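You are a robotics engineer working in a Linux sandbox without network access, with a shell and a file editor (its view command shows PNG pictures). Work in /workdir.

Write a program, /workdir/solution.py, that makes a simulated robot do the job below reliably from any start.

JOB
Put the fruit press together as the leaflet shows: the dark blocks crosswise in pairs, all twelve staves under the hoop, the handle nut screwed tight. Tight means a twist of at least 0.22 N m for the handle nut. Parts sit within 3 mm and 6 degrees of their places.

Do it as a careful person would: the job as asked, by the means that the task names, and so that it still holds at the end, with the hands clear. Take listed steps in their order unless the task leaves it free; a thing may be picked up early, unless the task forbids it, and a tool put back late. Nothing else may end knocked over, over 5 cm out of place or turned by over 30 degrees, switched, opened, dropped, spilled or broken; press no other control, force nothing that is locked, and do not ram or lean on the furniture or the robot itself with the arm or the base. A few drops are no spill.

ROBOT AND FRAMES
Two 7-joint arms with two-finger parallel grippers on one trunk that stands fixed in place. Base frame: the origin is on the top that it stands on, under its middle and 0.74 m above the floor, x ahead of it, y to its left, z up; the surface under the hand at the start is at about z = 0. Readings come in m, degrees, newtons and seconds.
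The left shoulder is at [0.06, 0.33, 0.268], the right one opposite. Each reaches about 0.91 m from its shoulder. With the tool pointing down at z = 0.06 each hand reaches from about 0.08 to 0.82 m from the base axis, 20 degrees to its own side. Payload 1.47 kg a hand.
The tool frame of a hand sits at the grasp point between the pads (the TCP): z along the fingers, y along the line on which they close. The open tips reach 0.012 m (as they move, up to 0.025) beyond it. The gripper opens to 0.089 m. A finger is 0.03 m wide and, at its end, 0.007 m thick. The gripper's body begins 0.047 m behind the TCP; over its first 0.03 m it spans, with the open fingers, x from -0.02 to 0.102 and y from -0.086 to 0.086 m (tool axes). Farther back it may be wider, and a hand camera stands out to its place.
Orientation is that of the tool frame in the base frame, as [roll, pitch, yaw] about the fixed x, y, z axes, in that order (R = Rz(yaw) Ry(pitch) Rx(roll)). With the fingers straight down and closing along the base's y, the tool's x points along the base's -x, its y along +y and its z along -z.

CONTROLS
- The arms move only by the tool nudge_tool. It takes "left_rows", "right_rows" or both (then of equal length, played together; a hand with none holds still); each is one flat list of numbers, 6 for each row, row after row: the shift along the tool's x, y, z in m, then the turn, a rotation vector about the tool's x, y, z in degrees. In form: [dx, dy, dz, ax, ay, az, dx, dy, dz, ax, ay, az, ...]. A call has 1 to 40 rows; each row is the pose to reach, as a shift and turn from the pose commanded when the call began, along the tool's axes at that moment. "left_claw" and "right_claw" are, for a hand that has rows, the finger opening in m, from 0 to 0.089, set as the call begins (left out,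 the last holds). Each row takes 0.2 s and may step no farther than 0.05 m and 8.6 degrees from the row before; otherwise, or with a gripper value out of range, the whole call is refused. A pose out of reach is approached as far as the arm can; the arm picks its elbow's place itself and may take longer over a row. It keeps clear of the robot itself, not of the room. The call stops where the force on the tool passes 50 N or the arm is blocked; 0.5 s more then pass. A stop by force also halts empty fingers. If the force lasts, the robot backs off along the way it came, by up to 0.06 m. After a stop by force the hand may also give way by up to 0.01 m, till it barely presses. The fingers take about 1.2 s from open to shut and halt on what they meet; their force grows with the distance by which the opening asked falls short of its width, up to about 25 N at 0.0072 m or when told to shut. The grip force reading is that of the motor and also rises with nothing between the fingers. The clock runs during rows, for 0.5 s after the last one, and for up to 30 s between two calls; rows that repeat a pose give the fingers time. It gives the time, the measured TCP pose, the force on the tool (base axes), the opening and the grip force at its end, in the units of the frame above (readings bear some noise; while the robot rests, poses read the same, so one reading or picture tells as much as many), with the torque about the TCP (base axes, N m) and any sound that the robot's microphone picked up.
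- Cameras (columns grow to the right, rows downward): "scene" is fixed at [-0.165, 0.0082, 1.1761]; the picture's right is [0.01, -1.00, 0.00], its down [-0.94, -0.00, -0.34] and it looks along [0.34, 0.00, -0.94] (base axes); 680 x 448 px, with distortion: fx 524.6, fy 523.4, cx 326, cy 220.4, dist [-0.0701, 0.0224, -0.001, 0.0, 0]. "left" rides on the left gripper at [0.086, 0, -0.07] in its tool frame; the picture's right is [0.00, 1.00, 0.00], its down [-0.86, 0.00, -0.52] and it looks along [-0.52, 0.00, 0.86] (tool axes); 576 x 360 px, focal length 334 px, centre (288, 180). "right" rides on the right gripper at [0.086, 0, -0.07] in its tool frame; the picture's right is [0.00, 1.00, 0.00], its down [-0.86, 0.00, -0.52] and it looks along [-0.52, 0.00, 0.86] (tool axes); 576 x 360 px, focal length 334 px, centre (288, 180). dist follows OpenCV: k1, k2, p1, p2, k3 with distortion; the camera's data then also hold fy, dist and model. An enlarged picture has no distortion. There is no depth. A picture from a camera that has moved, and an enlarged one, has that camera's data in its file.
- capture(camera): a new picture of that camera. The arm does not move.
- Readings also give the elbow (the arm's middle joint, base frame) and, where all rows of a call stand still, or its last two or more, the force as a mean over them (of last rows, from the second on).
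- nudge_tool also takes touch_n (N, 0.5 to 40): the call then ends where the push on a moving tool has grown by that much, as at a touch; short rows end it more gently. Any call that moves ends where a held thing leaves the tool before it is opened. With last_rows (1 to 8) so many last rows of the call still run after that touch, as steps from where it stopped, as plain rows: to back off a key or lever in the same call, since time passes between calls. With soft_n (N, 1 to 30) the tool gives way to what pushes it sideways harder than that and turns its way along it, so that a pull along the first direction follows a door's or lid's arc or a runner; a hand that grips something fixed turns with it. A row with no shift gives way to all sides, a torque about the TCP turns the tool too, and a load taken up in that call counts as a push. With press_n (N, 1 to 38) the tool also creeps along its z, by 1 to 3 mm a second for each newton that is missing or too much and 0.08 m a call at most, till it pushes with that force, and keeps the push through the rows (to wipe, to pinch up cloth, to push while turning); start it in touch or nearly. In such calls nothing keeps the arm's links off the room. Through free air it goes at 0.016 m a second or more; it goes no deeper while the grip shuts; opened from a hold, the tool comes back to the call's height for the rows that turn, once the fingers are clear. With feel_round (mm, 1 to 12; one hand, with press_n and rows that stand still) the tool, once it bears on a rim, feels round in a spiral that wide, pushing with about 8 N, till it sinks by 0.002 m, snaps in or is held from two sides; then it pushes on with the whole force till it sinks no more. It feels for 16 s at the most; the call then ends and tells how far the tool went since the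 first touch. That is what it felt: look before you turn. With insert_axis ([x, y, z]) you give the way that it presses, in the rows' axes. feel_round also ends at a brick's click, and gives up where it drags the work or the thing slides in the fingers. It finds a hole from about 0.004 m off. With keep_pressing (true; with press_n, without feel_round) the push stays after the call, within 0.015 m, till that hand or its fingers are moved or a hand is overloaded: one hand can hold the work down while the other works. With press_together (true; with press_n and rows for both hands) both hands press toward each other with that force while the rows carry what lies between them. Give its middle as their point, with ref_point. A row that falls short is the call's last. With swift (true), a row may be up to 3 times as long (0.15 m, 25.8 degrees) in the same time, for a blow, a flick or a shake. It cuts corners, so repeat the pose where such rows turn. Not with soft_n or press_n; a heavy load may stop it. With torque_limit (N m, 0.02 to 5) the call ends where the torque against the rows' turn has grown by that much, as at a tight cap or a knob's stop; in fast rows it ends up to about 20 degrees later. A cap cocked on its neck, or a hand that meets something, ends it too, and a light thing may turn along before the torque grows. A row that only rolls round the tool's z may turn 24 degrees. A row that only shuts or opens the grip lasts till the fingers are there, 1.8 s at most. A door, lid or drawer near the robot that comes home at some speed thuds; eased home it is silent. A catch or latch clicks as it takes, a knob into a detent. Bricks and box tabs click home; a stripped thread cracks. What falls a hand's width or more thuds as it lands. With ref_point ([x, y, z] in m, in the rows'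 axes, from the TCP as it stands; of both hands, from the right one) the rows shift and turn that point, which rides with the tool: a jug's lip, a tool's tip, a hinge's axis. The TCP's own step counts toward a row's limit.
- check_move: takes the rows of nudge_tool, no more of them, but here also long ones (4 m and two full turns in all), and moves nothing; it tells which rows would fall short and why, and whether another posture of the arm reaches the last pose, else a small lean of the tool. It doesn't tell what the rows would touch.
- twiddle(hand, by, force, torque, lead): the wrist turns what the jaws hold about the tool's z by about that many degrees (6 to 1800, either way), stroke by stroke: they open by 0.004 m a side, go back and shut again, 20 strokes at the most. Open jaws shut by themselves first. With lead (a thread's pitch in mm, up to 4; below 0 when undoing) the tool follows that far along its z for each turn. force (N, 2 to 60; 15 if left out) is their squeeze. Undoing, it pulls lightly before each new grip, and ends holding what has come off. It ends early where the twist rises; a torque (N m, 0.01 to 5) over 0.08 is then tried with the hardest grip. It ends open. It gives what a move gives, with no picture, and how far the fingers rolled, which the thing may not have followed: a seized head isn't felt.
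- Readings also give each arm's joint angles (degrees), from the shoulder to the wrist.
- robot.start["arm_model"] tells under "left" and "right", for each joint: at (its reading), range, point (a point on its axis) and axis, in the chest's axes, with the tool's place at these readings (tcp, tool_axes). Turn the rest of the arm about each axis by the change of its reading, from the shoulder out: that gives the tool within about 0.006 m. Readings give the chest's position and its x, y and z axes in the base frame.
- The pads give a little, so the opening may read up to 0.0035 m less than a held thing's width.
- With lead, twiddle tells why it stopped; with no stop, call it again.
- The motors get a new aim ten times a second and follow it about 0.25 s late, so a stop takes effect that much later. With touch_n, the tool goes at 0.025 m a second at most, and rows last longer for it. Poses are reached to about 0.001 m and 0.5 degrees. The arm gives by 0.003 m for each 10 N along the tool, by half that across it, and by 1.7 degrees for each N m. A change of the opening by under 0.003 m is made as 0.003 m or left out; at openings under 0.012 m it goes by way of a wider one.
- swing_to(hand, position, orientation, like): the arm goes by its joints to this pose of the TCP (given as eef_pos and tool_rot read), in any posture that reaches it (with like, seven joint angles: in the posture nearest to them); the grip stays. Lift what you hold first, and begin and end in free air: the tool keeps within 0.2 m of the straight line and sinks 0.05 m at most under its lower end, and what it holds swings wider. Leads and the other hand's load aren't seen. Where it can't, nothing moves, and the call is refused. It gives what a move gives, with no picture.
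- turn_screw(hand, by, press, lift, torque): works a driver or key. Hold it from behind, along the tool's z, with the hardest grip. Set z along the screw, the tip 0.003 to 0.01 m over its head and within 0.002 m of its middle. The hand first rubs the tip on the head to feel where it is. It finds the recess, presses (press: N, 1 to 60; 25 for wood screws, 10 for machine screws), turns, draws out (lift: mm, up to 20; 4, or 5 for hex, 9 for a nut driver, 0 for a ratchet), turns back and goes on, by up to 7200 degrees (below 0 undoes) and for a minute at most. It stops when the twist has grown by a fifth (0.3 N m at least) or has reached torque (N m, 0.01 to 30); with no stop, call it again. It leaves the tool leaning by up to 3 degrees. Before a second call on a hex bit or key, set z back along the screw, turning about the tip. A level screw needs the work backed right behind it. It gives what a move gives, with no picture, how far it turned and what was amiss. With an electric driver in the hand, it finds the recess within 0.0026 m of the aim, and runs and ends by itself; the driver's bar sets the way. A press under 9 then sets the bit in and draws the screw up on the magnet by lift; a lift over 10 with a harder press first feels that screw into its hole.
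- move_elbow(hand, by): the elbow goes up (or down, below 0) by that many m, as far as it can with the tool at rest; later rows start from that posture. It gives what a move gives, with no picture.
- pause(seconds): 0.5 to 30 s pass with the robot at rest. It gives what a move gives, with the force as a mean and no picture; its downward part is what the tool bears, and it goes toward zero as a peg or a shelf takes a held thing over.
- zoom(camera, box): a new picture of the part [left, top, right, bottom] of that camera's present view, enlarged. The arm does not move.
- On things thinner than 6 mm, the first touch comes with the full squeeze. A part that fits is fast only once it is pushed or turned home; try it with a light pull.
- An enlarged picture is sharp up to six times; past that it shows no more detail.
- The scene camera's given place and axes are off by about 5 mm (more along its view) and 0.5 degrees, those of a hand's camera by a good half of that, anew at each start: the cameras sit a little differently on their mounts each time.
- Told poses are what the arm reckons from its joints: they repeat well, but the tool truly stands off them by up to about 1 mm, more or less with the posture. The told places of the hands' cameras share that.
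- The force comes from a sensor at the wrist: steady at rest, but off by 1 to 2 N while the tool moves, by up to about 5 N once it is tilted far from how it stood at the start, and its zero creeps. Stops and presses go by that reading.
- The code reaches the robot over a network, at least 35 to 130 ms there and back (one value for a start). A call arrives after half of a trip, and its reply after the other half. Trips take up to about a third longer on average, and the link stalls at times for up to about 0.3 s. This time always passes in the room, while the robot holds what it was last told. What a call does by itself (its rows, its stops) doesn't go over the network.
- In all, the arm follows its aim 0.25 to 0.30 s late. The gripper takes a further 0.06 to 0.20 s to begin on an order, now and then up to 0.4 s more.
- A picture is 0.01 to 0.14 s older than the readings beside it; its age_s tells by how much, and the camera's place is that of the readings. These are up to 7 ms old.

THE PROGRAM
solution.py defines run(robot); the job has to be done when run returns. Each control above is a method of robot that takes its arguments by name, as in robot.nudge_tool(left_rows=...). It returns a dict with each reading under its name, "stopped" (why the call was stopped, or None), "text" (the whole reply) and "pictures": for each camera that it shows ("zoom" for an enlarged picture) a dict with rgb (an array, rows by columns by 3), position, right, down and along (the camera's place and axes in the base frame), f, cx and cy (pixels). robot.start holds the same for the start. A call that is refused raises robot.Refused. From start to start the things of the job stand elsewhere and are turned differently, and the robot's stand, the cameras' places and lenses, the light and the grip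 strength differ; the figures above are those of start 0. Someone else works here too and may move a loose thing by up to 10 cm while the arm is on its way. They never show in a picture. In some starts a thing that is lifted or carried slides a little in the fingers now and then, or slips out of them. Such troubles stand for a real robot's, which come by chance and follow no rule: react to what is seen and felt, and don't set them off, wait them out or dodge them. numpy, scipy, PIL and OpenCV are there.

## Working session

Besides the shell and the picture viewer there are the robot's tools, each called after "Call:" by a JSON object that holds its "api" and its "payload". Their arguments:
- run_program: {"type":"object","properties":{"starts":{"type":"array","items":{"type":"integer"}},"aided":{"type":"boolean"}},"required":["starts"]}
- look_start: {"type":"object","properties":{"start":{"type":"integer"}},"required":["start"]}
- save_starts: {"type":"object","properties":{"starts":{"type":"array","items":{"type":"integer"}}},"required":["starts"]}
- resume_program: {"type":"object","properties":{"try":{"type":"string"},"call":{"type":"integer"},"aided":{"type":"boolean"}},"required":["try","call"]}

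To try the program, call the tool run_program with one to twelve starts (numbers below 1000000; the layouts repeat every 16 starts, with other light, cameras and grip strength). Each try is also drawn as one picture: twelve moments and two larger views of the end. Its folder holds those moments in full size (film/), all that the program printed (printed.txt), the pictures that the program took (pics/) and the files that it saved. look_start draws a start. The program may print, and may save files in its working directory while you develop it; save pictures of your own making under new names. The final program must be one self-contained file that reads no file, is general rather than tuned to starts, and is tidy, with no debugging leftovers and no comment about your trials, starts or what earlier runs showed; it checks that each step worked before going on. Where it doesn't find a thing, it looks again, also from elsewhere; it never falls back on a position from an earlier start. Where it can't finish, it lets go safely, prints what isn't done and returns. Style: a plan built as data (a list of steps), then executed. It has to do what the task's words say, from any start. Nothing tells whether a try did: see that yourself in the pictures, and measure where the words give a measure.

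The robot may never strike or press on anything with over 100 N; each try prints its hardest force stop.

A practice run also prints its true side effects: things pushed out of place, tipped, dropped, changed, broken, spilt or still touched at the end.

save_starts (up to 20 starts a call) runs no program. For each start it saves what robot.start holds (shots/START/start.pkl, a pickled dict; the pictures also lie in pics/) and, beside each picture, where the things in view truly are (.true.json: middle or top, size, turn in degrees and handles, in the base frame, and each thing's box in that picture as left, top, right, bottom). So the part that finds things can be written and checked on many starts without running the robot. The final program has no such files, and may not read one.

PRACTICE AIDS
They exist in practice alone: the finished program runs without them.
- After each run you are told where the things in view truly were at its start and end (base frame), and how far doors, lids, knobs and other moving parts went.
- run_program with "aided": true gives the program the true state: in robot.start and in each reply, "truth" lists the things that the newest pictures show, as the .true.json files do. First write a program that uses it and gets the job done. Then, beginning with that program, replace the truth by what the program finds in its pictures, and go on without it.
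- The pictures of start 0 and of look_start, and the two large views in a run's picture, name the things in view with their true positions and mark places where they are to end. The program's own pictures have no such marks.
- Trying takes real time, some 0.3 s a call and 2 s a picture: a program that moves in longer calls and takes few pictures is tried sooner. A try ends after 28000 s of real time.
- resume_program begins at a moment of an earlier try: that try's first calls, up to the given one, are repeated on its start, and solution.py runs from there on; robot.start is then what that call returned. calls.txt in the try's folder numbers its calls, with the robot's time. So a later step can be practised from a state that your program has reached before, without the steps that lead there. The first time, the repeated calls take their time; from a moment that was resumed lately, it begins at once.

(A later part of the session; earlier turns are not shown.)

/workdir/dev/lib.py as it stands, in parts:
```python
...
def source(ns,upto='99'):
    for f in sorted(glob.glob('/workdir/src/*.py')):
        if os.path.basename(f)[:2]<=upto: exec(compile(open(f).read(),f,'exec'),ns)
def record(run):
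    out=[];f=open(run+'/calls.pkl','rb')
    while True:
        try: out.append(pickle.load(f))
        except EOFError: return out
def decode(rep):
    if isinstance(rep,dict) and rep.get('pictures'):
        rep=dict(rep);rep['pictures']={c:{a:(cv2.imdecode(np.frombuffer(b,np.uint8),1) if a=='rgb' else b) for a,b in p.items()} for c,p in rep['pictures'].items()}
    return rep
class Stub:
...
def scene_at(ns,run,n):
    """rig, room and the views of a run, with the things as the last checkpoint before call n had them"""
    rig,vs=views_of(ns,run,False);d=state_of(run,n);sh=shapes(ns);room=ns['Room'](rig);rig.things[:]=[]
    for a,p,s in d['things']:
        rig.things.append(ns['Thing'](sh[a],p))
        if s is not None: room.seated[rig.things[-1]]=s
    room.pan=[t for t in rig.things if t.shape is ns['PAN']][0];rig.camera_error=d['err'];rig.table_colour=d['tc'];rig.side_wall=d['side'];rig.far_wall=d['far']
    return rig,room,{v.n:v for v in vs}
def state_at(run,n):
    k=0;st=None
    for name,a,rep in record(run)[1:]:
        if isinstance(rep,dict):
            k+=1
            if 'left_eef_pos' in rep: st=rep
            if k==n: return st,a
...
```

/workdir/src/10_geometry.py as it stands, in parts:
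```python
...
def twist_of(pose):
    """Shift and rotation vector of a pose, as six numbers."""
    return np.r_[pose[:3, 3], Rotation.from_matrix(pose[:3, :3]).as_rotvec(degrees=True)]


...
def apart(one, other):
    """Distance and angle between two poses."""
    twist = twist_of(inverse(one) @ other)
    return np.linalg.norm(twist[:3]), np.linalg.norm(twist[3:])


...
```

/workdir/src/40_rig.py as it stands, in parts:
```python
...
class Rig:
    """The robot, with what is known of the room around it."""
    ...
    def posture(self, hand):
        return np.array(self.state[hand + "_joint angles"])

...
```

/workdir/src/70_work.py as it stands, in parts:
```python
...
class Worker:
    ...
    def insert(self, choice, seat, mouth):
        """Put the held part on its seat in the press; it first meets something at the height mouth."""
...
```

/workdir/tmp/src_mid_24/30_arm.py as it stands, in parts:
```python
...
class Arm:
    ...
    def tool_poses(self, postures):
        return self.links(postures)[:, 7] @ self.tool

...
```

View /workdir/runs/026_start57/film.png

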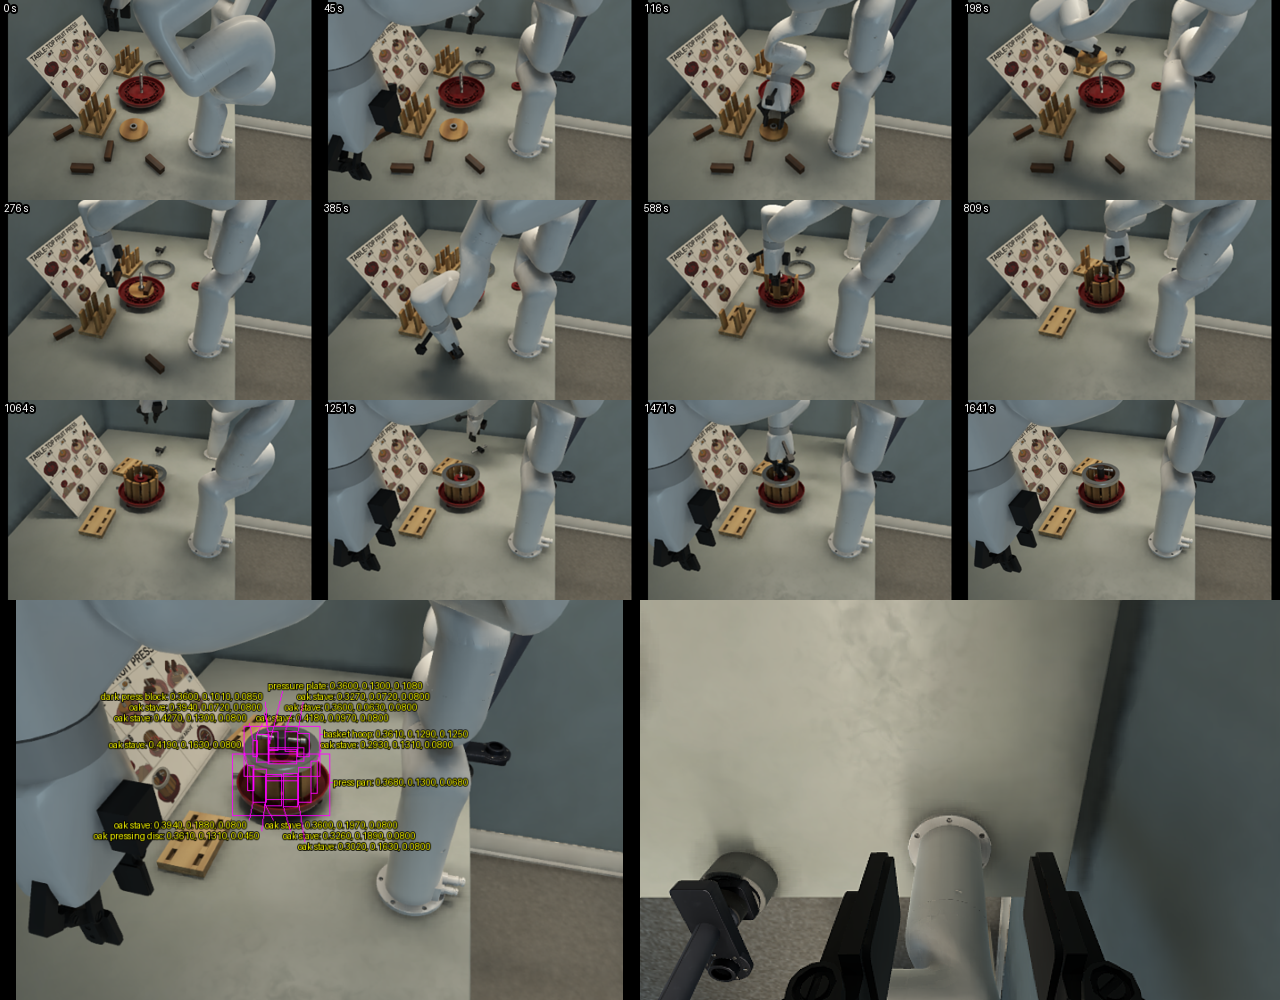

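```bash
cd /workdir && export OMP_NUM_THREADS=1 OPENBLAS_NUM_THREADS=1 && cat > tmp/t4.py <<'EOF'
import sys;sys.path.insert(0,'/workdir/dev')
from lib import *
def note(*a): print(*a)
show=lambda p:str(twist_of(p).round(3));off=lambda *a:''
source(globals())
run='runs/026_start57'
rig,room,vs=scene_at(globals(),run,748);arm=rig.arms['right'];print(arm.range.T)
for a,b in((748,749),(750,751)):
    rig.state=state_at(run,a)[0];q0=rig.posture('right');st,k=state_at(run,b);q1=np.array(k['like']);rig.state=st;qa=rig.posture('right');pa=arm.tool_poses(qa[None])[0]
    fs=np.linspace(0,1,201);ts=arm.tool_poses(q0+(q1-q0)*fs[:,None]);d=np.array([apart(t,pa) for t in ts]);i=(d[:,0]*300+d[:,1]).argmin()
    print(fs[i],d[i],qa-(q0+(q1-q0)*fs[i]),st['clock']);print(st['text'][:700])
rows=[]
for run in sorted(glob.glob('runs/02[3-6]*')):
    prev=None;n=0
    for name,k,rep in record(run):
        if not isinstance(rep,dict): continue
        if name=='swing_to':
            h=k['hand'];q=np.array(rep[h+'_joint angles']);q0=np.array(prev[h+'_joint angles']);e=q-k['like']
            rows.append((np.abs(e).max(),run[5:],n,h,q0.round(),np.round(k['like']),e.round(),round(rep['clock']-prev['clock'],1),rep['stopped']))
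        if 'left_eef_pos' in rep: prev=rep
        n+=1
E=np.array([r[0] for r in rows]);print(len(E),np.percentile(E,[50,90,99,99.9]))
for r in sorted(rows,key=lambda r:-r[0])[:25]: print(*r[1:])
EOF
python3 tmp/t4.py | cut -c1-720
```

```text
[[-175. -116. -175.   -3. -175.  -95. -175.]
 [ 175.  118.  175.  181.  175.  178.  175.]]
0.21 [ 0.006  18.0875] [ -3.1993 -22.9114   1.8752  15.812  -11.8874 -17.4113   8.2842] 1264.6
clock: 1264.6
left_eef_pos: [0.3226, 0.713, 0.3805]
left_tool_rot: [-180.0, 0.0, -0.1]
left_contact_force: [-0.2, -0.6, 0.2]
left_torque: [0.08, -0.01, 0.03]
left_opening: 0.0435
left_grasp_force: 0.0
left_joint angles: [-7.9, -2.7, -46.2, 94.0, -2.0, 87.9, -54.1]
left_elbow: [0.077, 0.371, 0.562]
right_eef_pos: [0.3459, -0.2872, 0.146]
right_tool_rot: [174.7, 18.0, -57.4]
right_contact_force: [-0.4, -0.6, -2.2]
right_torque: [0.1, -0.03, -0.02]
right_opening: 0.0313
right_grasp_force: 27.7
right_joint angles: [47.8, -25.6, -46.6, 148.1, -5.3, 63.4, 65.7]
right_elbow: [0.0248, -0.4249, 0.5481]
the right forearm leant on something, up to 17 N
chest position: [-0.0001, 0.0, 0.2681]
chest axes:
0.065 [0.0022 3.0332] [-2.2732 -2.717   1.5571  2.6469 -1.6186 -2.8907  0.8941] 1266.9
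clock: 1266.9
left_eef_pos: [0.3225, 0.7131, 0.3806]
left_tool_rot: [-180.0, 0.0, -0.1]
left_contact_force: [-0.1, -0.8, 0.4]
left_torque: [0.1, 0.02, 0.02]
left_opening: 0.0435
left_grasp_force: 0.1
left_joint angles: [-7.9, -2.7, -46.2, 94.0, -2.0, 87.9, -54.1]
left_elbow: [0.077, 0.371, 0.562]
right_eef_pos: [0.3439, -0.288, 0.147]
right_tool_rot: [174.3, 13.3, -59.4]
right_contact_force: [-0.3, -0.6, -2.2]
right_torque: [0.12, -0.02, -0.01]
right_opening: 0.0313
right_grasp_force: 27.9
right_joint angles: [45.3, -27.6, -42.0, 150.2, -9.2, 62.0, 72.1]
right_elbow: [0.014, -0.4269, 0.546]
the right forearm leant on something, up to 46 N
chest position: [-0.0001, 0.0, 0.2681]
chest axes: [[
2718 [ 1.1918  4.2447 10.4    72.5086]
025_start52 234 left [ 72. -30.   1. 138.  11.  58. -36.] [ 96. -62. -14. 131.   7.  50. -78.] [ -59.   34.   14.  -31. -131. -127.  140.] 5.7 None
025_start52 235 left [  36.  -28.    0.  100. -124.  -78.   61.] [ 60. -22.   0. 119. -61. -11.   9.] [ -3.   4.   4. -20. -78.  -2.  80.] 2.3 None
026_start57 749 right [ 56.  -2. -62. 130.  18.  83.  35.] [ 31.  -7.   1. 143. -34.  72. 142.] [ 16. -18. -48.   5.  29.  -9. -76.] 1.8 stopped (right hand): the arm was blocked (forearm on something outside); the commanded pose is now the measured one
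026_start57 751 right [ 48. -26. -46. 148.  -6.  64.  66.] [ 49.  -7. -16. 143. -36.  73. 143.] [ -3. -20. -26.   8.  27. -11. -71.] 1.4 stopped (right hand): the arm was blocked (forearm on something outside); the commanded pose is now the measured one
023_start46 568 right [ 39.   1.  11. 117.  -0.  62.   9.] [104.   1. -54. 117.   1.  62.   8.] [-64.  -0.  65.   0.  -1.  -0.   1.] 3.3 None
023_start47 562 right [ 55.  -1.   0. 101.  11.  78. -82.] [ 80.  32. -15.  86.   9.  63. 152.] [ -5.  -7.   6.   2.  -7.   5. -49.] 9.1 stopped (right hand): the held thing left the tool; the commanded pose is now the measured one
025_start53 679 right [ 16. -29.   1. 146.   0.  64. 106.] [ 44.   4.   0. 107.  -0.  69. 104.] [-28. -33.   1.  39.   0.  -5.   3.] 0.7 stopped (right hand): the held thing left the tool; the commanded pose is now the measured one
026_start57 224 left [ 19.   4.  31. 121. -21.  81. -32.] [  61.   -0.   -4.  138.   28.   63. -140.] [-22.   0.  22.  -0.   0.   0.   0.] 3.0 None
023_start46 479 right [ 52.  -2.  -2. 110.  -6.  72.  96.] [  9.  -2.   3. 150. -91.  33. 132.] [ 21.   0. -20.   0.  -1.   1.   1.] 2.6 None
026_start56 868 left [  8.  -4.   4. 106.  -2.  77.  34.] [ 56.   1.  17. 123.  -0.  56. 118.] [-19.   0.  19.  -0.  -0.   0.  -0.] 3.3 None
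026_start58 181 left [ 54.  10.  -4. 110.  -3.  61.  89.] [  58.    2.    0.  119.    1.   62. -155.] [-15.   0.  15.  -0.  -1.   0.   1.] 5.9 None
023_start50 502 left [ 52.  11.   1. 112.  28.  83.  44.] [ 76.  -3.   0. 138.  -0.  45. -14.] [-14.   0.  14.  -0.   1.   0.  -1.] 2.8 None
026_start58 200 left [  20.    7.    1.  125.   48.   80. -136.] [  48.    0.   -3.  138.   18.   43. -103.] [-14.  -0.  14.   0.  -0.  -0.   0.] 2.2 None
024_start51 681 left [ 56.  -9.   2. 138. -13.  36.  10.] [ 79.  -2.  -0. 127.  -5.  38.  13.] [-13.  -0.  13.   0.   1.  -0.  -1.] 2.0 None
023_start48 87 left [  52.    6.    1.  106.    9.   75. -130.] [   5.   -0.   33.  133.   27.   87. -153.] [ 13.  -0. -13.   0.   0.  -0.  -0.] 1.9 None
025_start54 567 left [ 64.  -4.   8. 108.   2.  74. -23.] [ 70.  -3.  -0. 119.   1.  59.  85.] [-13.  -0.  12.  -0.   1.   0.  -1.] 3.0 None
026_start56 867 left [-16.  -9. -31.  90.  -5.  98. -47.] [ 20.  -4.  -7. 107.  -2.  77.  35.] [-12.   0.  11.  -0.   1.   0.  -1.] 3.2 None
025_start52 291 left [ 25. -21.   0. 144.   0.  57. -65.] [ 43.   4.   0. 118.  -0.  58. -43.] [-11.  -0.  12.   0.  -1.   0.   1.] 2.2 None
026_start58 290 right [  8. -16.   1. 140.   0.  56.  99.] [ 26.  -0.  -0. 123.   1.  57. 114.] [-11.   0.  11.   0.   0.  -0.  -0.] 1.2 None
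026_start58 122 right [ 28.  24.  30.  96.  -2.  51. -42.] [-19.   1.  15. 105.  -1.  70. -54.] [ 11.  -0. -11.   0.   1.  -0.  -0.] 3.7 None
025_start52 218 left [ 42. -22.   3. 136. -21.  88. -41.] [  72.    3.   -4.  123.   30.   68. -127.] [-11.   0.  11.  -0.  -1.  -0.   1.] 2.7 None
023_start46 554 right [ 36.   0.  14. 118.  -0.  62.  49.] [  45.    0.    5.  117.   -0.   62. -131.] [-11.   0.  11.  -0.  -0.   0.   0.] 5.8 None
023_start47 405 right [-16. -15.  -1. 108.  -0.  87. -17.] [ 13.   0.  -0. 122.   0.  58. -71.] [-11.   0.  11.  -0.  -0.   0.   0.] 1.9 None
023_start49 36 left [ 57. -14.   3. 122. -20.  52.  49.] [ 91.   3. -13. 137. -26.  74. 153.] [-10.  -0.  11.  -0.  -0.   0.   1.] 2.9 None
023_start50 3 right [  48.  -14.   -9.  106.   -2.   88. -141.] [  37.   -2.   -0.   91.   10.  104. -141.] [ 10.  -0. -10.   0.  -0.  -0.   0.] 1.5 None
```

```bash
cd /workdir && export OMP_NUM_THREADS=1 OPENBLAS_NUM_THREADS=1 && cat > tmp/t5.py <<'EOF'
import sys;sys.path.insert(0,'/workdir/dev')
from lib import *
def note(*a): print(*a)
source(globals())
rows=[];texts={}
for run in sorted(glob.glob('runs/02[1-6]*')):
    prev=None;n=0;rec=record(run);rig=Rig(Stub(decode(rec[0][2])));last=None
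    for name,k,rep in rec:
        if not isinstance(rep,dict):
            if name=='swing_to': texts.setdefault('REFUSED '+rep,[]).append((run,n))
            continue
        if name=='swing_to':
            h=k['hand'];q=np.array(rep[h+'_joint angles']);q0=np.array(prev[h+'_joint angles'])
            rows.append(dict(run=run[5:],n=n,h=h,q0=q0,q1=q,like=np.array(k['like']),dt=rep['clock']-prev['clock'],stop=rep['stopped'],last=last,arm=rig.arms[h]))
        for l in rep.get('text','').splitlines():
            if not l.startswith(('left_','right_','clock','chest')) and name=='swing_to': texts.setdefault(l[:70],[]).append((run[5:],n))
        if 'left_eef_pos' in rep: prev=rep
        n+=1;last=name
pickle.dump([{k:v for k,v in r.items() if k!='arm'} for r in rows],open('tmp/swings.pkl','wb'))
for t,v in texts.items(): print(len(v),t,v[:3])
r=[x for x in rows if not x['stop']]
D=np.array([np.abs(x['q1']-x['q0']).max() for x in r]);T=np.array([x['dt'] for x in r])
L=np.array([np.linalg.norm(np.diff(x['arm'].tool_poses(np.linspace(x['q0'],x['q1'],21))[:,:3,3],axis=0),axis=1).sum() for x in r])
for lo in range(0,300,15):
    m=(D>=lo)&(D<lo+15)
    if m.any(): print(lo,m.sum(),np.percentile(T[m]-D[m]/36,[0,10,50,90,100]).round(2))
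EOF
python3 tmp/t5.py | cut -c1-220
```

```text
1 stopped (left hand): the held thing left the tool; the commanded pose  [('022_start44', 541)]
8 REFUSED it found no way there; nothing moved [('runs/023_start45', 464), ('runs/023_start48', 45), ('runs/025_start52', 50)]
2 heard: thud [('023_start47', 562), ('025_start53', 678)]
3 stopped (right hand): the held thing left the tool; the commanded pose [('023_start47', 562), ('025_start53', 679), ('026_start56', 789)]
1 the right forearm leant on something, up to 17 N [('026_start57', 749)]
1 stops so far: 1 [('026_start57', 749)]
2 stopped (right hand): the arm was blocked (forearm on something outsid [('026_start57', 749), ('026_start57', 751)]
1 the right forearm leant on something, up to 46 N [('026_start57', 751)]
1 hardest press of base, trunk or arm so far: 43 N [('026_start57', 751)]
1 stops so far: 3 [('026_start57', 751)]
33 hardest press of base, trunk or arm so far: 61 N [('026_start57', 753), ('026_start57', 764), ('026_start57', 766)]
33 stops so far: 4 [('026_start57', 753), ('026_start57', 764), ('026_start57', 766)]
0 1116 [ 0.59  0.7   0.89  1.93 30.98]
15 393 [ 0.5   0.63  1.01  1.96 30.82]
30 360 [ 0.36  0.5   0.87  1.99 30.47]
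45 394 [ 0.23  0.41  0.82  2.43 28.07]
60 286 [0.11 0.25 0.42 1.32 6.2 ]
75 189 [-0.03  0.12  0.42  2.56  5.36]
90 162 [-0.07  0.01  0.79  2.25 30.19]
105 130 [-0.26 -0.08  0.11  1.55  6.58]
120 67 [-0.36 -0.27 -0.06  3.79  8.24]
135 51 [-0.46 -0.37 -0.17  1.92  6.32]
150 42 [-0.58 -0.42  0.15  0.76  0.93]
165 149 [-0.79 -0.53  0.57  0.75  1.14]
180 42 [-0.84 -0.77  0.17  0.79  4.93]
195 19 [-0.97 -0.86 -0.75  0.47  0.71]
210 55 [-1.1  -0.96  0.64  0.96  1.41]
225 25 [-1.24 -1.22 -1.12 -0.87  3.58]
240 16 [-1.26 -1.23 -0.87  0.69  0.96]
255 9 [-1.43 -1.41 -1.07  0.76  0.83]
270 3 [-1.33 -1.32 -1.28 -1.05 -0.99]
285 3 [-1.66 -1.64 -1.57  2.02  2.91]
```

```bash
cd /workdir && ls && wc -l src/* && ls dev && ls runs | tail -20
```

```text
__pycache__
dev
pics
runs
shots
solution.py
src
start0
tmp
   271 src/10_geometry.py
    78 src/20_parts.py
   128 src/30_arm.py
   222 src/40_rig.py
   348 src/50_view.py
   332 src/60_room.py
   482 src/70_work.py
    44 src/80_plan.py
  1905 total
base0.py
c.py
drop.py
dropb.sh
ed.py
events.py
fake.py
fit0.py
fit1.py
fit2.py
fit3.py
fit4.py
full.sh
k0.py
k1.py
k2.py
kin0.py
lib.py
mk.sh
mk_rooms.py
mont.py
note.py
p_a.py
p_r.py
p_stock.py
p_survey.py
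p_x.py
pics.py
rec.py
resume.sh
state.py
t.py
t_arm.py
t_col.py
t_held.py
t_held2.py
t_held3.py
t_held4.py
t_hunt.py
t_nut.py
t_plan.py
t_reach.py
t_reach2.py
t_ref.py
t_round.py
t_seek.py
t_seek2.py
t_spin.py
t_wall.py
t_why.py
util.py
x1.py
022_start44
023_start45
023_start46
023_start47
023_start48
023_start49
023_start50
024_start51
024_start52
024_start53
024_start54
025_start52
025_start53
025_start54
025_start55
026_start52
026_start56
026_start57
026_start58
026_start60
```

```bash
cd /workdir && cat src/10_geometry* src/30_arm*
```

```text
"""Put the fruit press together with two arms and their hand cameras.

Lengths are in metres, angles in degrees, poses are 4 x 4 matrices in the base frame.
The job is the list that build_plan() returns; run() carries it out step by step.
"""
from collections import Counter, namedtuple
from functools import cached_property
from itertools import chain, product

import cv2
import numpy as np
from scipy.spatial.transform import Rotation

HANDS = ("left", "right")


class Trouble(Exception):
    """A move or a check did not turn out as it should."""


class OutOfReach(Trouble):
    """A move was not begun, as the arm can't make it."""


class Hopeless(Trouble):
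    """Trying again would not help: a thing shows nowhere, or no hand can get at it."""


# ---------------------------------------------------------------- poses

def shift(x=0.0, y=0.0, z=0.0):
    pose = np.eye(4)
    pose[:3, 3] = x, y, z
    return pose


def turn(x=0.0, y=0.0, z=0.0):
    """The pose turned by a rotation vector."""
    pose = np.eye(4)
    pose[:3, :3] = cv2.Rodrigues(np.radians([x, y, z]))[0]
    return pose


def inverse(pose):
    return np.linalg.inv(pose)


def carry(pose, points):
    return points @ pose[:3, :3].T + pose[:3, 3]


def twist_of(pose):
    """Shift and rotation vector of a pose, as six numbers."""
    return np.r_[pose[:3, 3], Rotation.from_matrix(pose[:3, :3]).as_rotvec(degrees=True)]


def pose_of(twist):
    return shift(*twist[:3]) @ turn(*twist[3:])


def apart(one, other):
    """Distance and angle between two poses."""
    twist = twist_of(inverse(one) @ other)
    return np.linalg.norm(twist[:3]), np.linalg.norm(twist[3:])


def heading_of(pose):
    return np.degrees(np.arctan2(pose[1, 0], pose[0, 0]))


def tilt_of(pose):
    return np.degrees(np.arccos(np.clip(pose[2, 2], -1, 1)))


def levelled(pose, height=0.0):
    return shift(*pose[:2, 3], height) @ turn(z=heading_of(pose))


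def raised(pose, height):
    return shift(z=height) @ pose


def unit(vectors):
    return vectors / np.maximum(np.linalg.norm(vectors, axis=-1, keepdims=True), 1e-12)


def spaced(start, end, step):
    return np.linspace(start, end, int(np.linalg.norm(np.subtract(end, start)) / step) + 2)


def pointing_down(heading=0.0, lean=0.0, bank=0.0):
    """Tool orientation: the camera looks towards heading, the wrist leans that way, then aside."""
    return turn(z=heading) @ turn(y=lean) @ turn(x=bank) @ turn(y=180)


# ---------------------------------------------------------------- solids

class Solid:
    """A box, or a tube along its z, that knows distances, lines of sight and its own edges."""

    def __init__(self, pose, half, colour, bore=None, drawn=True, rounding=0.0):
        self.pose, self.back, self.half = pose, inverse(pose), np.array(half, float)
        self.colour, self.bore, self.drawn, self.rounding = colour, bore, drawn, rounding

    def distance(self, points):
        local = carry(self.back, points)
        over = np.abs(local) - self.half
        if self.bore is not None:
            radius = np.hypot(local[..., 0], local[..., 1])
            over[..., 0] = np.maximum(radius - self.half[0], self.bore - radius if self.bore else -1)
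            over[..., 1] = -1
        return np.linalg.norm(np.maximum(over, 0), axis=-1) + np.minimum(over.max(-1), 0)

    def hides(self, eye, points, grow):
        """Which of the points the solid, made larger by grow, hides from the eye."""
        start = carry(self.back, eye)
        way = carry(self.back, points) - start
        way[np.abs(way) < 1e-9] = 1e-9
        half = self.half + grow - 0.5 * self.rounding
        one, other = (-half - start) / way, (half - start) / way
        enter = np.maximum(np.minimum(one, other).max(1), 0)
        leave = np.minimum(np.maximum(one, other).min(1), 1)
        if self.bore is None:
            return enter < leave

        def within(radius):
            square = (way[:, :2] ** 2).sum(1)
            middle = -(way[:, :2] @ start[:2]) / square
            span = np.sqrt(np.maximum(middle ** 2 - (start[:2] @ start[:2] - radius ** 2) / square, 0))
            return middle - span, middle + span

        first, last = within(half[0])
        enter, leave = np.maximum(enter, first), np.minimum(leave, last)
        first, last = within(max(self.bore - grow, 0) if self.bore else 0)
        return (enter < leave) & ((enter < first) | (leave > last))

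    def edges(self, eye, step):
        """Points along the edges and the outline as seen from the eye, with their directions."""
        eye, inner, axes, pieces = carry(self.back, eye), self.half - self.rounding, np.eye(3), []

        def line(middle, axis, *normals):
            count = max(1, int(2 * inner[axis] / step))
            points = middle + np.outer(((np.arange(count) + 0.5) / count * 2 - 1) * inner[axis], axes[axis])
            pieces.append(np.broadcast_arrays(points, axes[axis], *normals))

        if self.bore is None:
            for axis, one, other in product(range(3), (-1, 1), (-1, 1)):
                normals = one * axes[axis - 1], other * axes[axis - 2]
                line(sum(normals) * inner, axis, *normals)
        else:
            for radius, side in ((inner[0], 1), (self.bore + self.rounding, -1))[:1 + bool(self.bore)]:
                angle = np.linspace(0, 2 * np.pi, max(12, int(2 * np.pi * radius / step)), endpoint=False)
                out = np.c_[np.cos(angle), np.sin(angle), 0 * angle]
                for up in (-axes[2], axes[2]):
                    pieces.append(np.broadcast_arrays(radius * out + up * inner, np.cross(axes[2], out), side * out, up))
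            distance = np.hypot(*eye[:2])
            for side in (-1, 1) if distance > 2 * self.half[0] else ():
                angle = np.arctan2(eye[1], eye[0]) + side * np.arccos(self.half[0] / distance)
                out = np.array([np.cos(angle), np.sin(angle), 0])
                line(inner[0] * out, 2, out + unit(eye), out - unit(eye))
        points, directions, one, other = map(np.vstack, zip(*pieces))
        faces_seen = np.sum([((eye - points) * normal).sum(1) > 0 for normal in (one, other)], axis=0)
        across = np.cross(directions, eye - points)
        across *= np.sign((across * (one + other)).sum(1, keepdims=True))
        points += self.rounding * unit(np.where(faces_seen[:, None] == 2, one + other, across))
        return carry(self.pose, points[faces_seen > 0]), directions[faces_seen > 0] @ self.pose[:3, :3].T

    def skin(self, step):
        """Points spread over the surface."""
        grid = np.stack(np.meshgrid(*[spaced(-half, half, step) for half in self.half]), -1).reshape(-1, 3)
        if self.bore is None:
            return carry(self.pose, grid[np.isclose(np.abs(grid), self.half).any(1)])
        rings = []
        for z in spaced(-self.half[2], self.half[2], step):
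            for radius in spaced(self.bore, self.half[0], step):
                if np.isclose(abs(z), self.half[2]) or np.isclose(radius, self.half[0]):
                    angle = np.linspace(0, 2 * np.pi, int(2 * np.pi * radius / step) + 1, endpoint=False)
                    rings.append(np.c_[radius * np.cos(angle), radius * np.sin(angle), 0 * angle + z])
        return carry(self.pose, np.vstack(rings))

    def core(self):
        """Points well inside, which show the solid's colour."""
        bore = self.bore and self.bore + 0.004
        return Solid(self.pose, np.maximum(self.half - 0.004, 0), None, bore).skin(0.012)

    def moved(self, pose):
        return Solid(pose @ self.pose, self.half, self.colour, self.bore, self.drawn, self.rounding)


def box(x, y, z, colour=None, pose=np.eye(4), drawn=True, rounding=0.0):
    """A box over the ranges x, y and z of a frame."""
    low, high = np.transpose([x, y, z])
    return Solid(pose @ shift(*(low + high) / 2), np.abs(high - low) / 2, colour, None, drawn, rounding)


def tube(bore, radius, z, colour=None, pose=np.eye(4), drawn=True, rounding=0.0):
    return Solid(pose @ shift(z=np.mean(z)), (radius, radius, (z[1] - z[0]) / 2), colour, bore, drawn, rounding)


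def about(size, middle=0.0):
    return middle - size / 2, middle + size / 2


class Shape:
    """A kind of thing. Its frame lies at the middle of its underside; period is its symmetry about z."""

    def __init__(self, name, period, solids):
        self.name, self.period, self.solids = name, period, solids
        self.reversible = len(solids) == 1
        self.skin = np.vstack([solid.skin(0.012) for solid in solids])
        self.middle = (self.skin.min(0) + self.skin.max(0)) / 2
        self.radius = np.linalg.norm(self.skin - self.middle, axis=1).max()
        self.inside = np.vstack([solid.core() for solid in solids])
        self.cores = {colour: np.vstack([solid.core() for solid in solids if solid.colour == colour])
                      for colour in dict.fromkeys(solid.colour for solid in solids if solid.colour)}


class Thing:
    def __init__(self, shape, pose):
        self.shape, self.pose = shape, pose

    @property
    def middle(self):
        return carry(self.pose, self.shape.middle)

    @property
    def skin(self):
        return carry(self.pose, self.shape.skin)

    def gaps(self, centres, radii):
        """How far balls stay from the thing; a rough figure for those that are far from it."""
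        gaps = np.linalg.norm(centres - self.middle, axis=-1) - radii - self.shape.radius
        near = gaps < 0.06
        if near.any():
            local = carry(inverse(self.pose), centres[near])
            distance = np.min([solid.distance(local) for solid in self.shape.solids], axis=0)
            gaps[near] = distance - np.broadcast_to(radii, gaps.shape)[near]
        return gaps

    def hides(self, eye, points, grow):
        ways = points - eye
        nearest = np.clip(ways @ (self.middle - eye) / (ways ** 2).sum(1), 0, 1)
        hidden = np.linalg.norm(eye + ways * nearest[:, None] - self.middle, axis=1) < self.shape.radius + 0.005
        if hidden.any():
            back = inverse(self.pose)
            local_eye, local = carry(back, eye), carry(back, points[hidden])
            hidden[hidden] = np.any([solid.hides(local_eye, local, grow) for solid in self.shape.solids], axis=0)
        return hidden


def alike(shape, pose, step=30):
    """The poses in which a shape looks the same as in this one."""
    ways_up = [pose, pose @ shift(z=2 * shape.middle[2]) @ turn(y=180)][:1 + shape.reversible]
    return [way @ turn(z=angle) for way in ways_up for angle in range(0, 360, shape.period or step)]


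def joined(things):
    """Things that move together as one, in the frame of the first."""
    if len(things) == 1:
        return things[0]
    first = things[0]
    solids = [solid.moved(inverse(first.pose) @ thing.pose) for thing in things for solid in thing.shape.solids]
    return Thing(Shape(first.shape.name, 360, solids), first.pose)


def round_parts(shape):
    """A shape that is known by the edges of its tubes alone, whichever way it is turned."""
    return Shape(shape.name, 0, [Solid(solid.pose, solid.half, None, solid.bore, solid.drawn and solid.bore is not None)
                                 for solid in shape.solids])


# ---------------------------------------------------------------- arms and grippers

WIDE_OPEN = 0.089
CAMERA_TILT = 31.05
CAMERA_MOUNT = shift(0.086, 0, -0.07) @ turn(y=-CAMERA_TILT) @ turn(z=90)
# Capsules of the right arm when it stands straight, from the shoulder: link, one end, other end, radius.
LINKS = [
    (0, (0, 0, -0.268), (0, 0, 0), 0.055),
    (1, (0, 0, 0), (0, 0.08, 0), 0.05),
    (2, (0, 0.085, 0), (0, 0.085, 0.11), 0.045),
    (2, (0, 0.08, 0.11), (0, 0, 0.11), 0.052),
    (2, (0, 0, 0.11), (0, 0, 0.2), 0.05),
    (3, (0, 0, 0.2), (0.0525, 0.015, 0.293), 0.052),
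    (3, (0.0525, 0.015, 0.293), (0.0525, -0.075, 0.293), 0.047),
    (4, (0.0525, -0.08, 0.293), (-0.025, -0.08, 0.375), 0.045),
    (4, (-0.025, -0.075, 0.375), (-0.025, 0, 0.375), 0.047),
    (4, (-0.025, 0, 0.375), (-0.025, 0, 0.5), 0.045),
    (5, (-0.025, 0, 0.5), (-0.025, -0.065, 0.59), 0.035),
    (5, (-0.025, -0.06, 0.6355), (-0.025, 0.01, 0.6355), 0.043),
    (6, (-0.025, 0, 0.6355), (-0.101, 0, 0.62), 0.046),
    (6, (-0.101, 0, 0.61), (-0.101, 0, 0.72), 0.044)]


def tip_reach(opening):
    """How far the finger tips stand beyond the TCP."""
    return np.sqrt(0.055 ** 2 - (opening / 2 - 0.008) ** 2) - 0.030


def finger_shape(opening):
    tip, half = tip_reach(opening), opening / 2
    return Shape("fingers", 360, [solid for side in (-1, 1) for solid in (
        box(about(0.032), (side * half, side * (half + 0.007)), (tip - 0.042, tip)),
        box(about(0.022), (side * half, side * (half + 0.014)), (tip - 0.05, tip - 0.0125)))])


def gripper_balls(opening):
    """Balls (x, y, z, radius) in the tool frame that fill the gripper and its camera."""
    tip, half = tip_reach(opening), opening / 2
    corner = [np.interp(opening, (0.009, 0.022, 0.05, 0.089), values)
              for values in ((0.046, 0.052, 0.064, 0.076), (-0.049, -0.050, -0.057, -0.071))]
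    side = [(x, half + 0.0035, tip - 0.003 - back, 0.0035)
            for x in np.linspace(-0.013, 0.013, 5) for back in (0, 0.009, 0.018, 0.03)]
    side += [(x, half + 0.007, tip - back, 0.0065) for x in (-0.004, 0.004) for back in (0.018, 0.028, 0.038)]
    side += [(0, y, z, 0.011) for y, z in np.linspace((half + 0.008, tip - 0.047), corner, 4)]
    side += [(x, y, -0.053, 0.007) for x in (-0.016, 0.016) for y in (0.005, 0.018, 0.031, 0.044)]
    side += [(0, 0.029, -0.072, 0.025), (0, 0.022, -0.103, 0.032), (0, 0.012, -0.14, 0.04)]
    middle = [(0.084, 0, -0.086, 0.019), (0.099, 0, -0.078, 0.018), (0.045, 0, -0.117, 0.016),
              (0.064, 0, -0.103, 0.016), (-0.042, 0, -0.10, 0.026)]
    return np.vstack([side, np.array(side) * (1, -1, 1, 1), middle])


class Arm:
    """Kinematics of one arm. Every method takes and gives many postures at once."""

    def __init__(self, model, chest, hand):
        self.at, self.range = np.array(model["at"]), np.array(model["range"])
        self.axes, self.points = unit(np.array(model["axis"])), np.array(model["point"]) + chest
        self.shoulder = self.points[0]
        self.mirror = -1 if hand == "left" else 1
        self.tool = shift(*(np.array(model["tcp"]) + chest))
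        self.tool[:3, :3] = Rotation.from_matrix(np.transpose(model["tool_axes"])).as_matrix()
        straight = self.links(np.zeros((1, 7)))[0]
        balls = [(link, carry(inverse(straight[link]), centre * (1, self.mirror, 1) + self.shoulder), radius)
                 for link, one, other, radius in LINKS for centre in spaced(one, other, 0.04)]
        self.ball_links, self.ball_centres, self.radii = map(np.array, zip(*balls))

    def links(self, postures):
        poses = np.tile(np.eye(4), (len(postures), 8, 1, 1))
        for joint, (axis, point) in enumerate(zip(self.axes, self.points)):
            angle = np.radians(postures[:, joint] - self.at[joint])[:, None, None]
            cross = np.cross(np.eye(3), axis)
            step = poses[:, joint + 1]
            step[:, :3, :3] += np.sin(angle) * cross + (1 - np.cos(angle)) * (cross @ cross)
            step[:, :3, 3] = point - step[:, :3, :3] @ point
            poses[:, joint + 1] = poses[:, joint] @ step
        return poses

    def tool_poses(self, postures):
        return self.links(postures)[:, 7] @ self.tool

    def balls(self, postures):
        poses = self.links(postures)[:, self.ball_links]
        return np.einsum("nkij,kj->nki", poses[..., :3, :3], self.ball_centres) + poses[..., :3, 3]

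    def joints(self, links):
        """Points on the joints' axes, and these axes."""
        turned = links[:, :7, :3, :3]
        return (np.einsum("nkij,kj->nki", turned, self.points) + links[:, :7, :3, 3],
                np.einsum("nkij,kj->nki", turned, self.axes))

    def solve(self, pose, postures, rounds=8, locked=()):
        """The postures moved till the tool is at the pose, and which of them got there."""
        postures = np.array(postures, float)
        for _ in range(rounds):
            links = self.links(postures)
            tool = links[:, 7] @ self.tool
            points, axes = self.joints(links)
            jacobian = np.concatenate([np.cross(axes, tool[:, None, :3, 3] - points), 0.3 * axes], 2)
            jacobian[:, list(locked)] = 0
            twist = Rotation.from_matrix(pose[:3, :3] @ tool[:, :3, :3].transpose(0, 2, 1)).as_rotvec()
            error = np.concatenate([pose[:3, 3] - tool[:, :3, 3], 0.3 * twist], 1)
            normal = jacobian.transpose(0, 2, 1) @ jacobian + 1e-4 * np.eye(6)
            step = (jacobian @ np.linalg.solve(normal, error[..., None]))[..., 0]
            postures += np.degrees(step / np.maximum(1, 2 * np.abs(step).max(1, keepdims=True)))
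        return postures, np.linalg.norm(error, axis=1) < 5e-4

    def postures(self, pose):
        """Postures that reach the pose, spread over the elbow's circle."""
        x, y, _ = pose[:3, 3] - self.shoulder
        bearing = self.mirror * np.degrees(np.arctan2(y, x))
        seeds = [(bearing - roll, pitch, roll, 110, 0, 80, 0) for roll in range(-135, 136, 15) for pitch in (-30, 20)]
        postures, reached = self.solve(pose, seeds, 25, locked=[2])
        postures = (postures + 180) % 360 - 180
        return postures[reached & (self.leeway(postures) > 0)]

    def leeway(self, postures):
        """How far the joints stay from their limits, and the elbow from being straight."""
        limits = np.minimum(postures - self.range[:, 0], self.range[:, 1] - postures).min(1)
        return np.minimum(limits, postures[:, 3] - 25)

    def swivel(self, postures):
        """How far the elbow is turned away from its highest place."""
        points, _ = self.joints(self.links(postures))
        line = unit(points[:, 5] - self.shoulder)
        elbow, up = unit(np.cross(line, points[:, 3] - self.shoulder)), unit(np.cross(line, (0, 0, 1)))
        return np.degrees(np.arccos(np.clip((elbow * up).sum(1), -1, 1)))
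```

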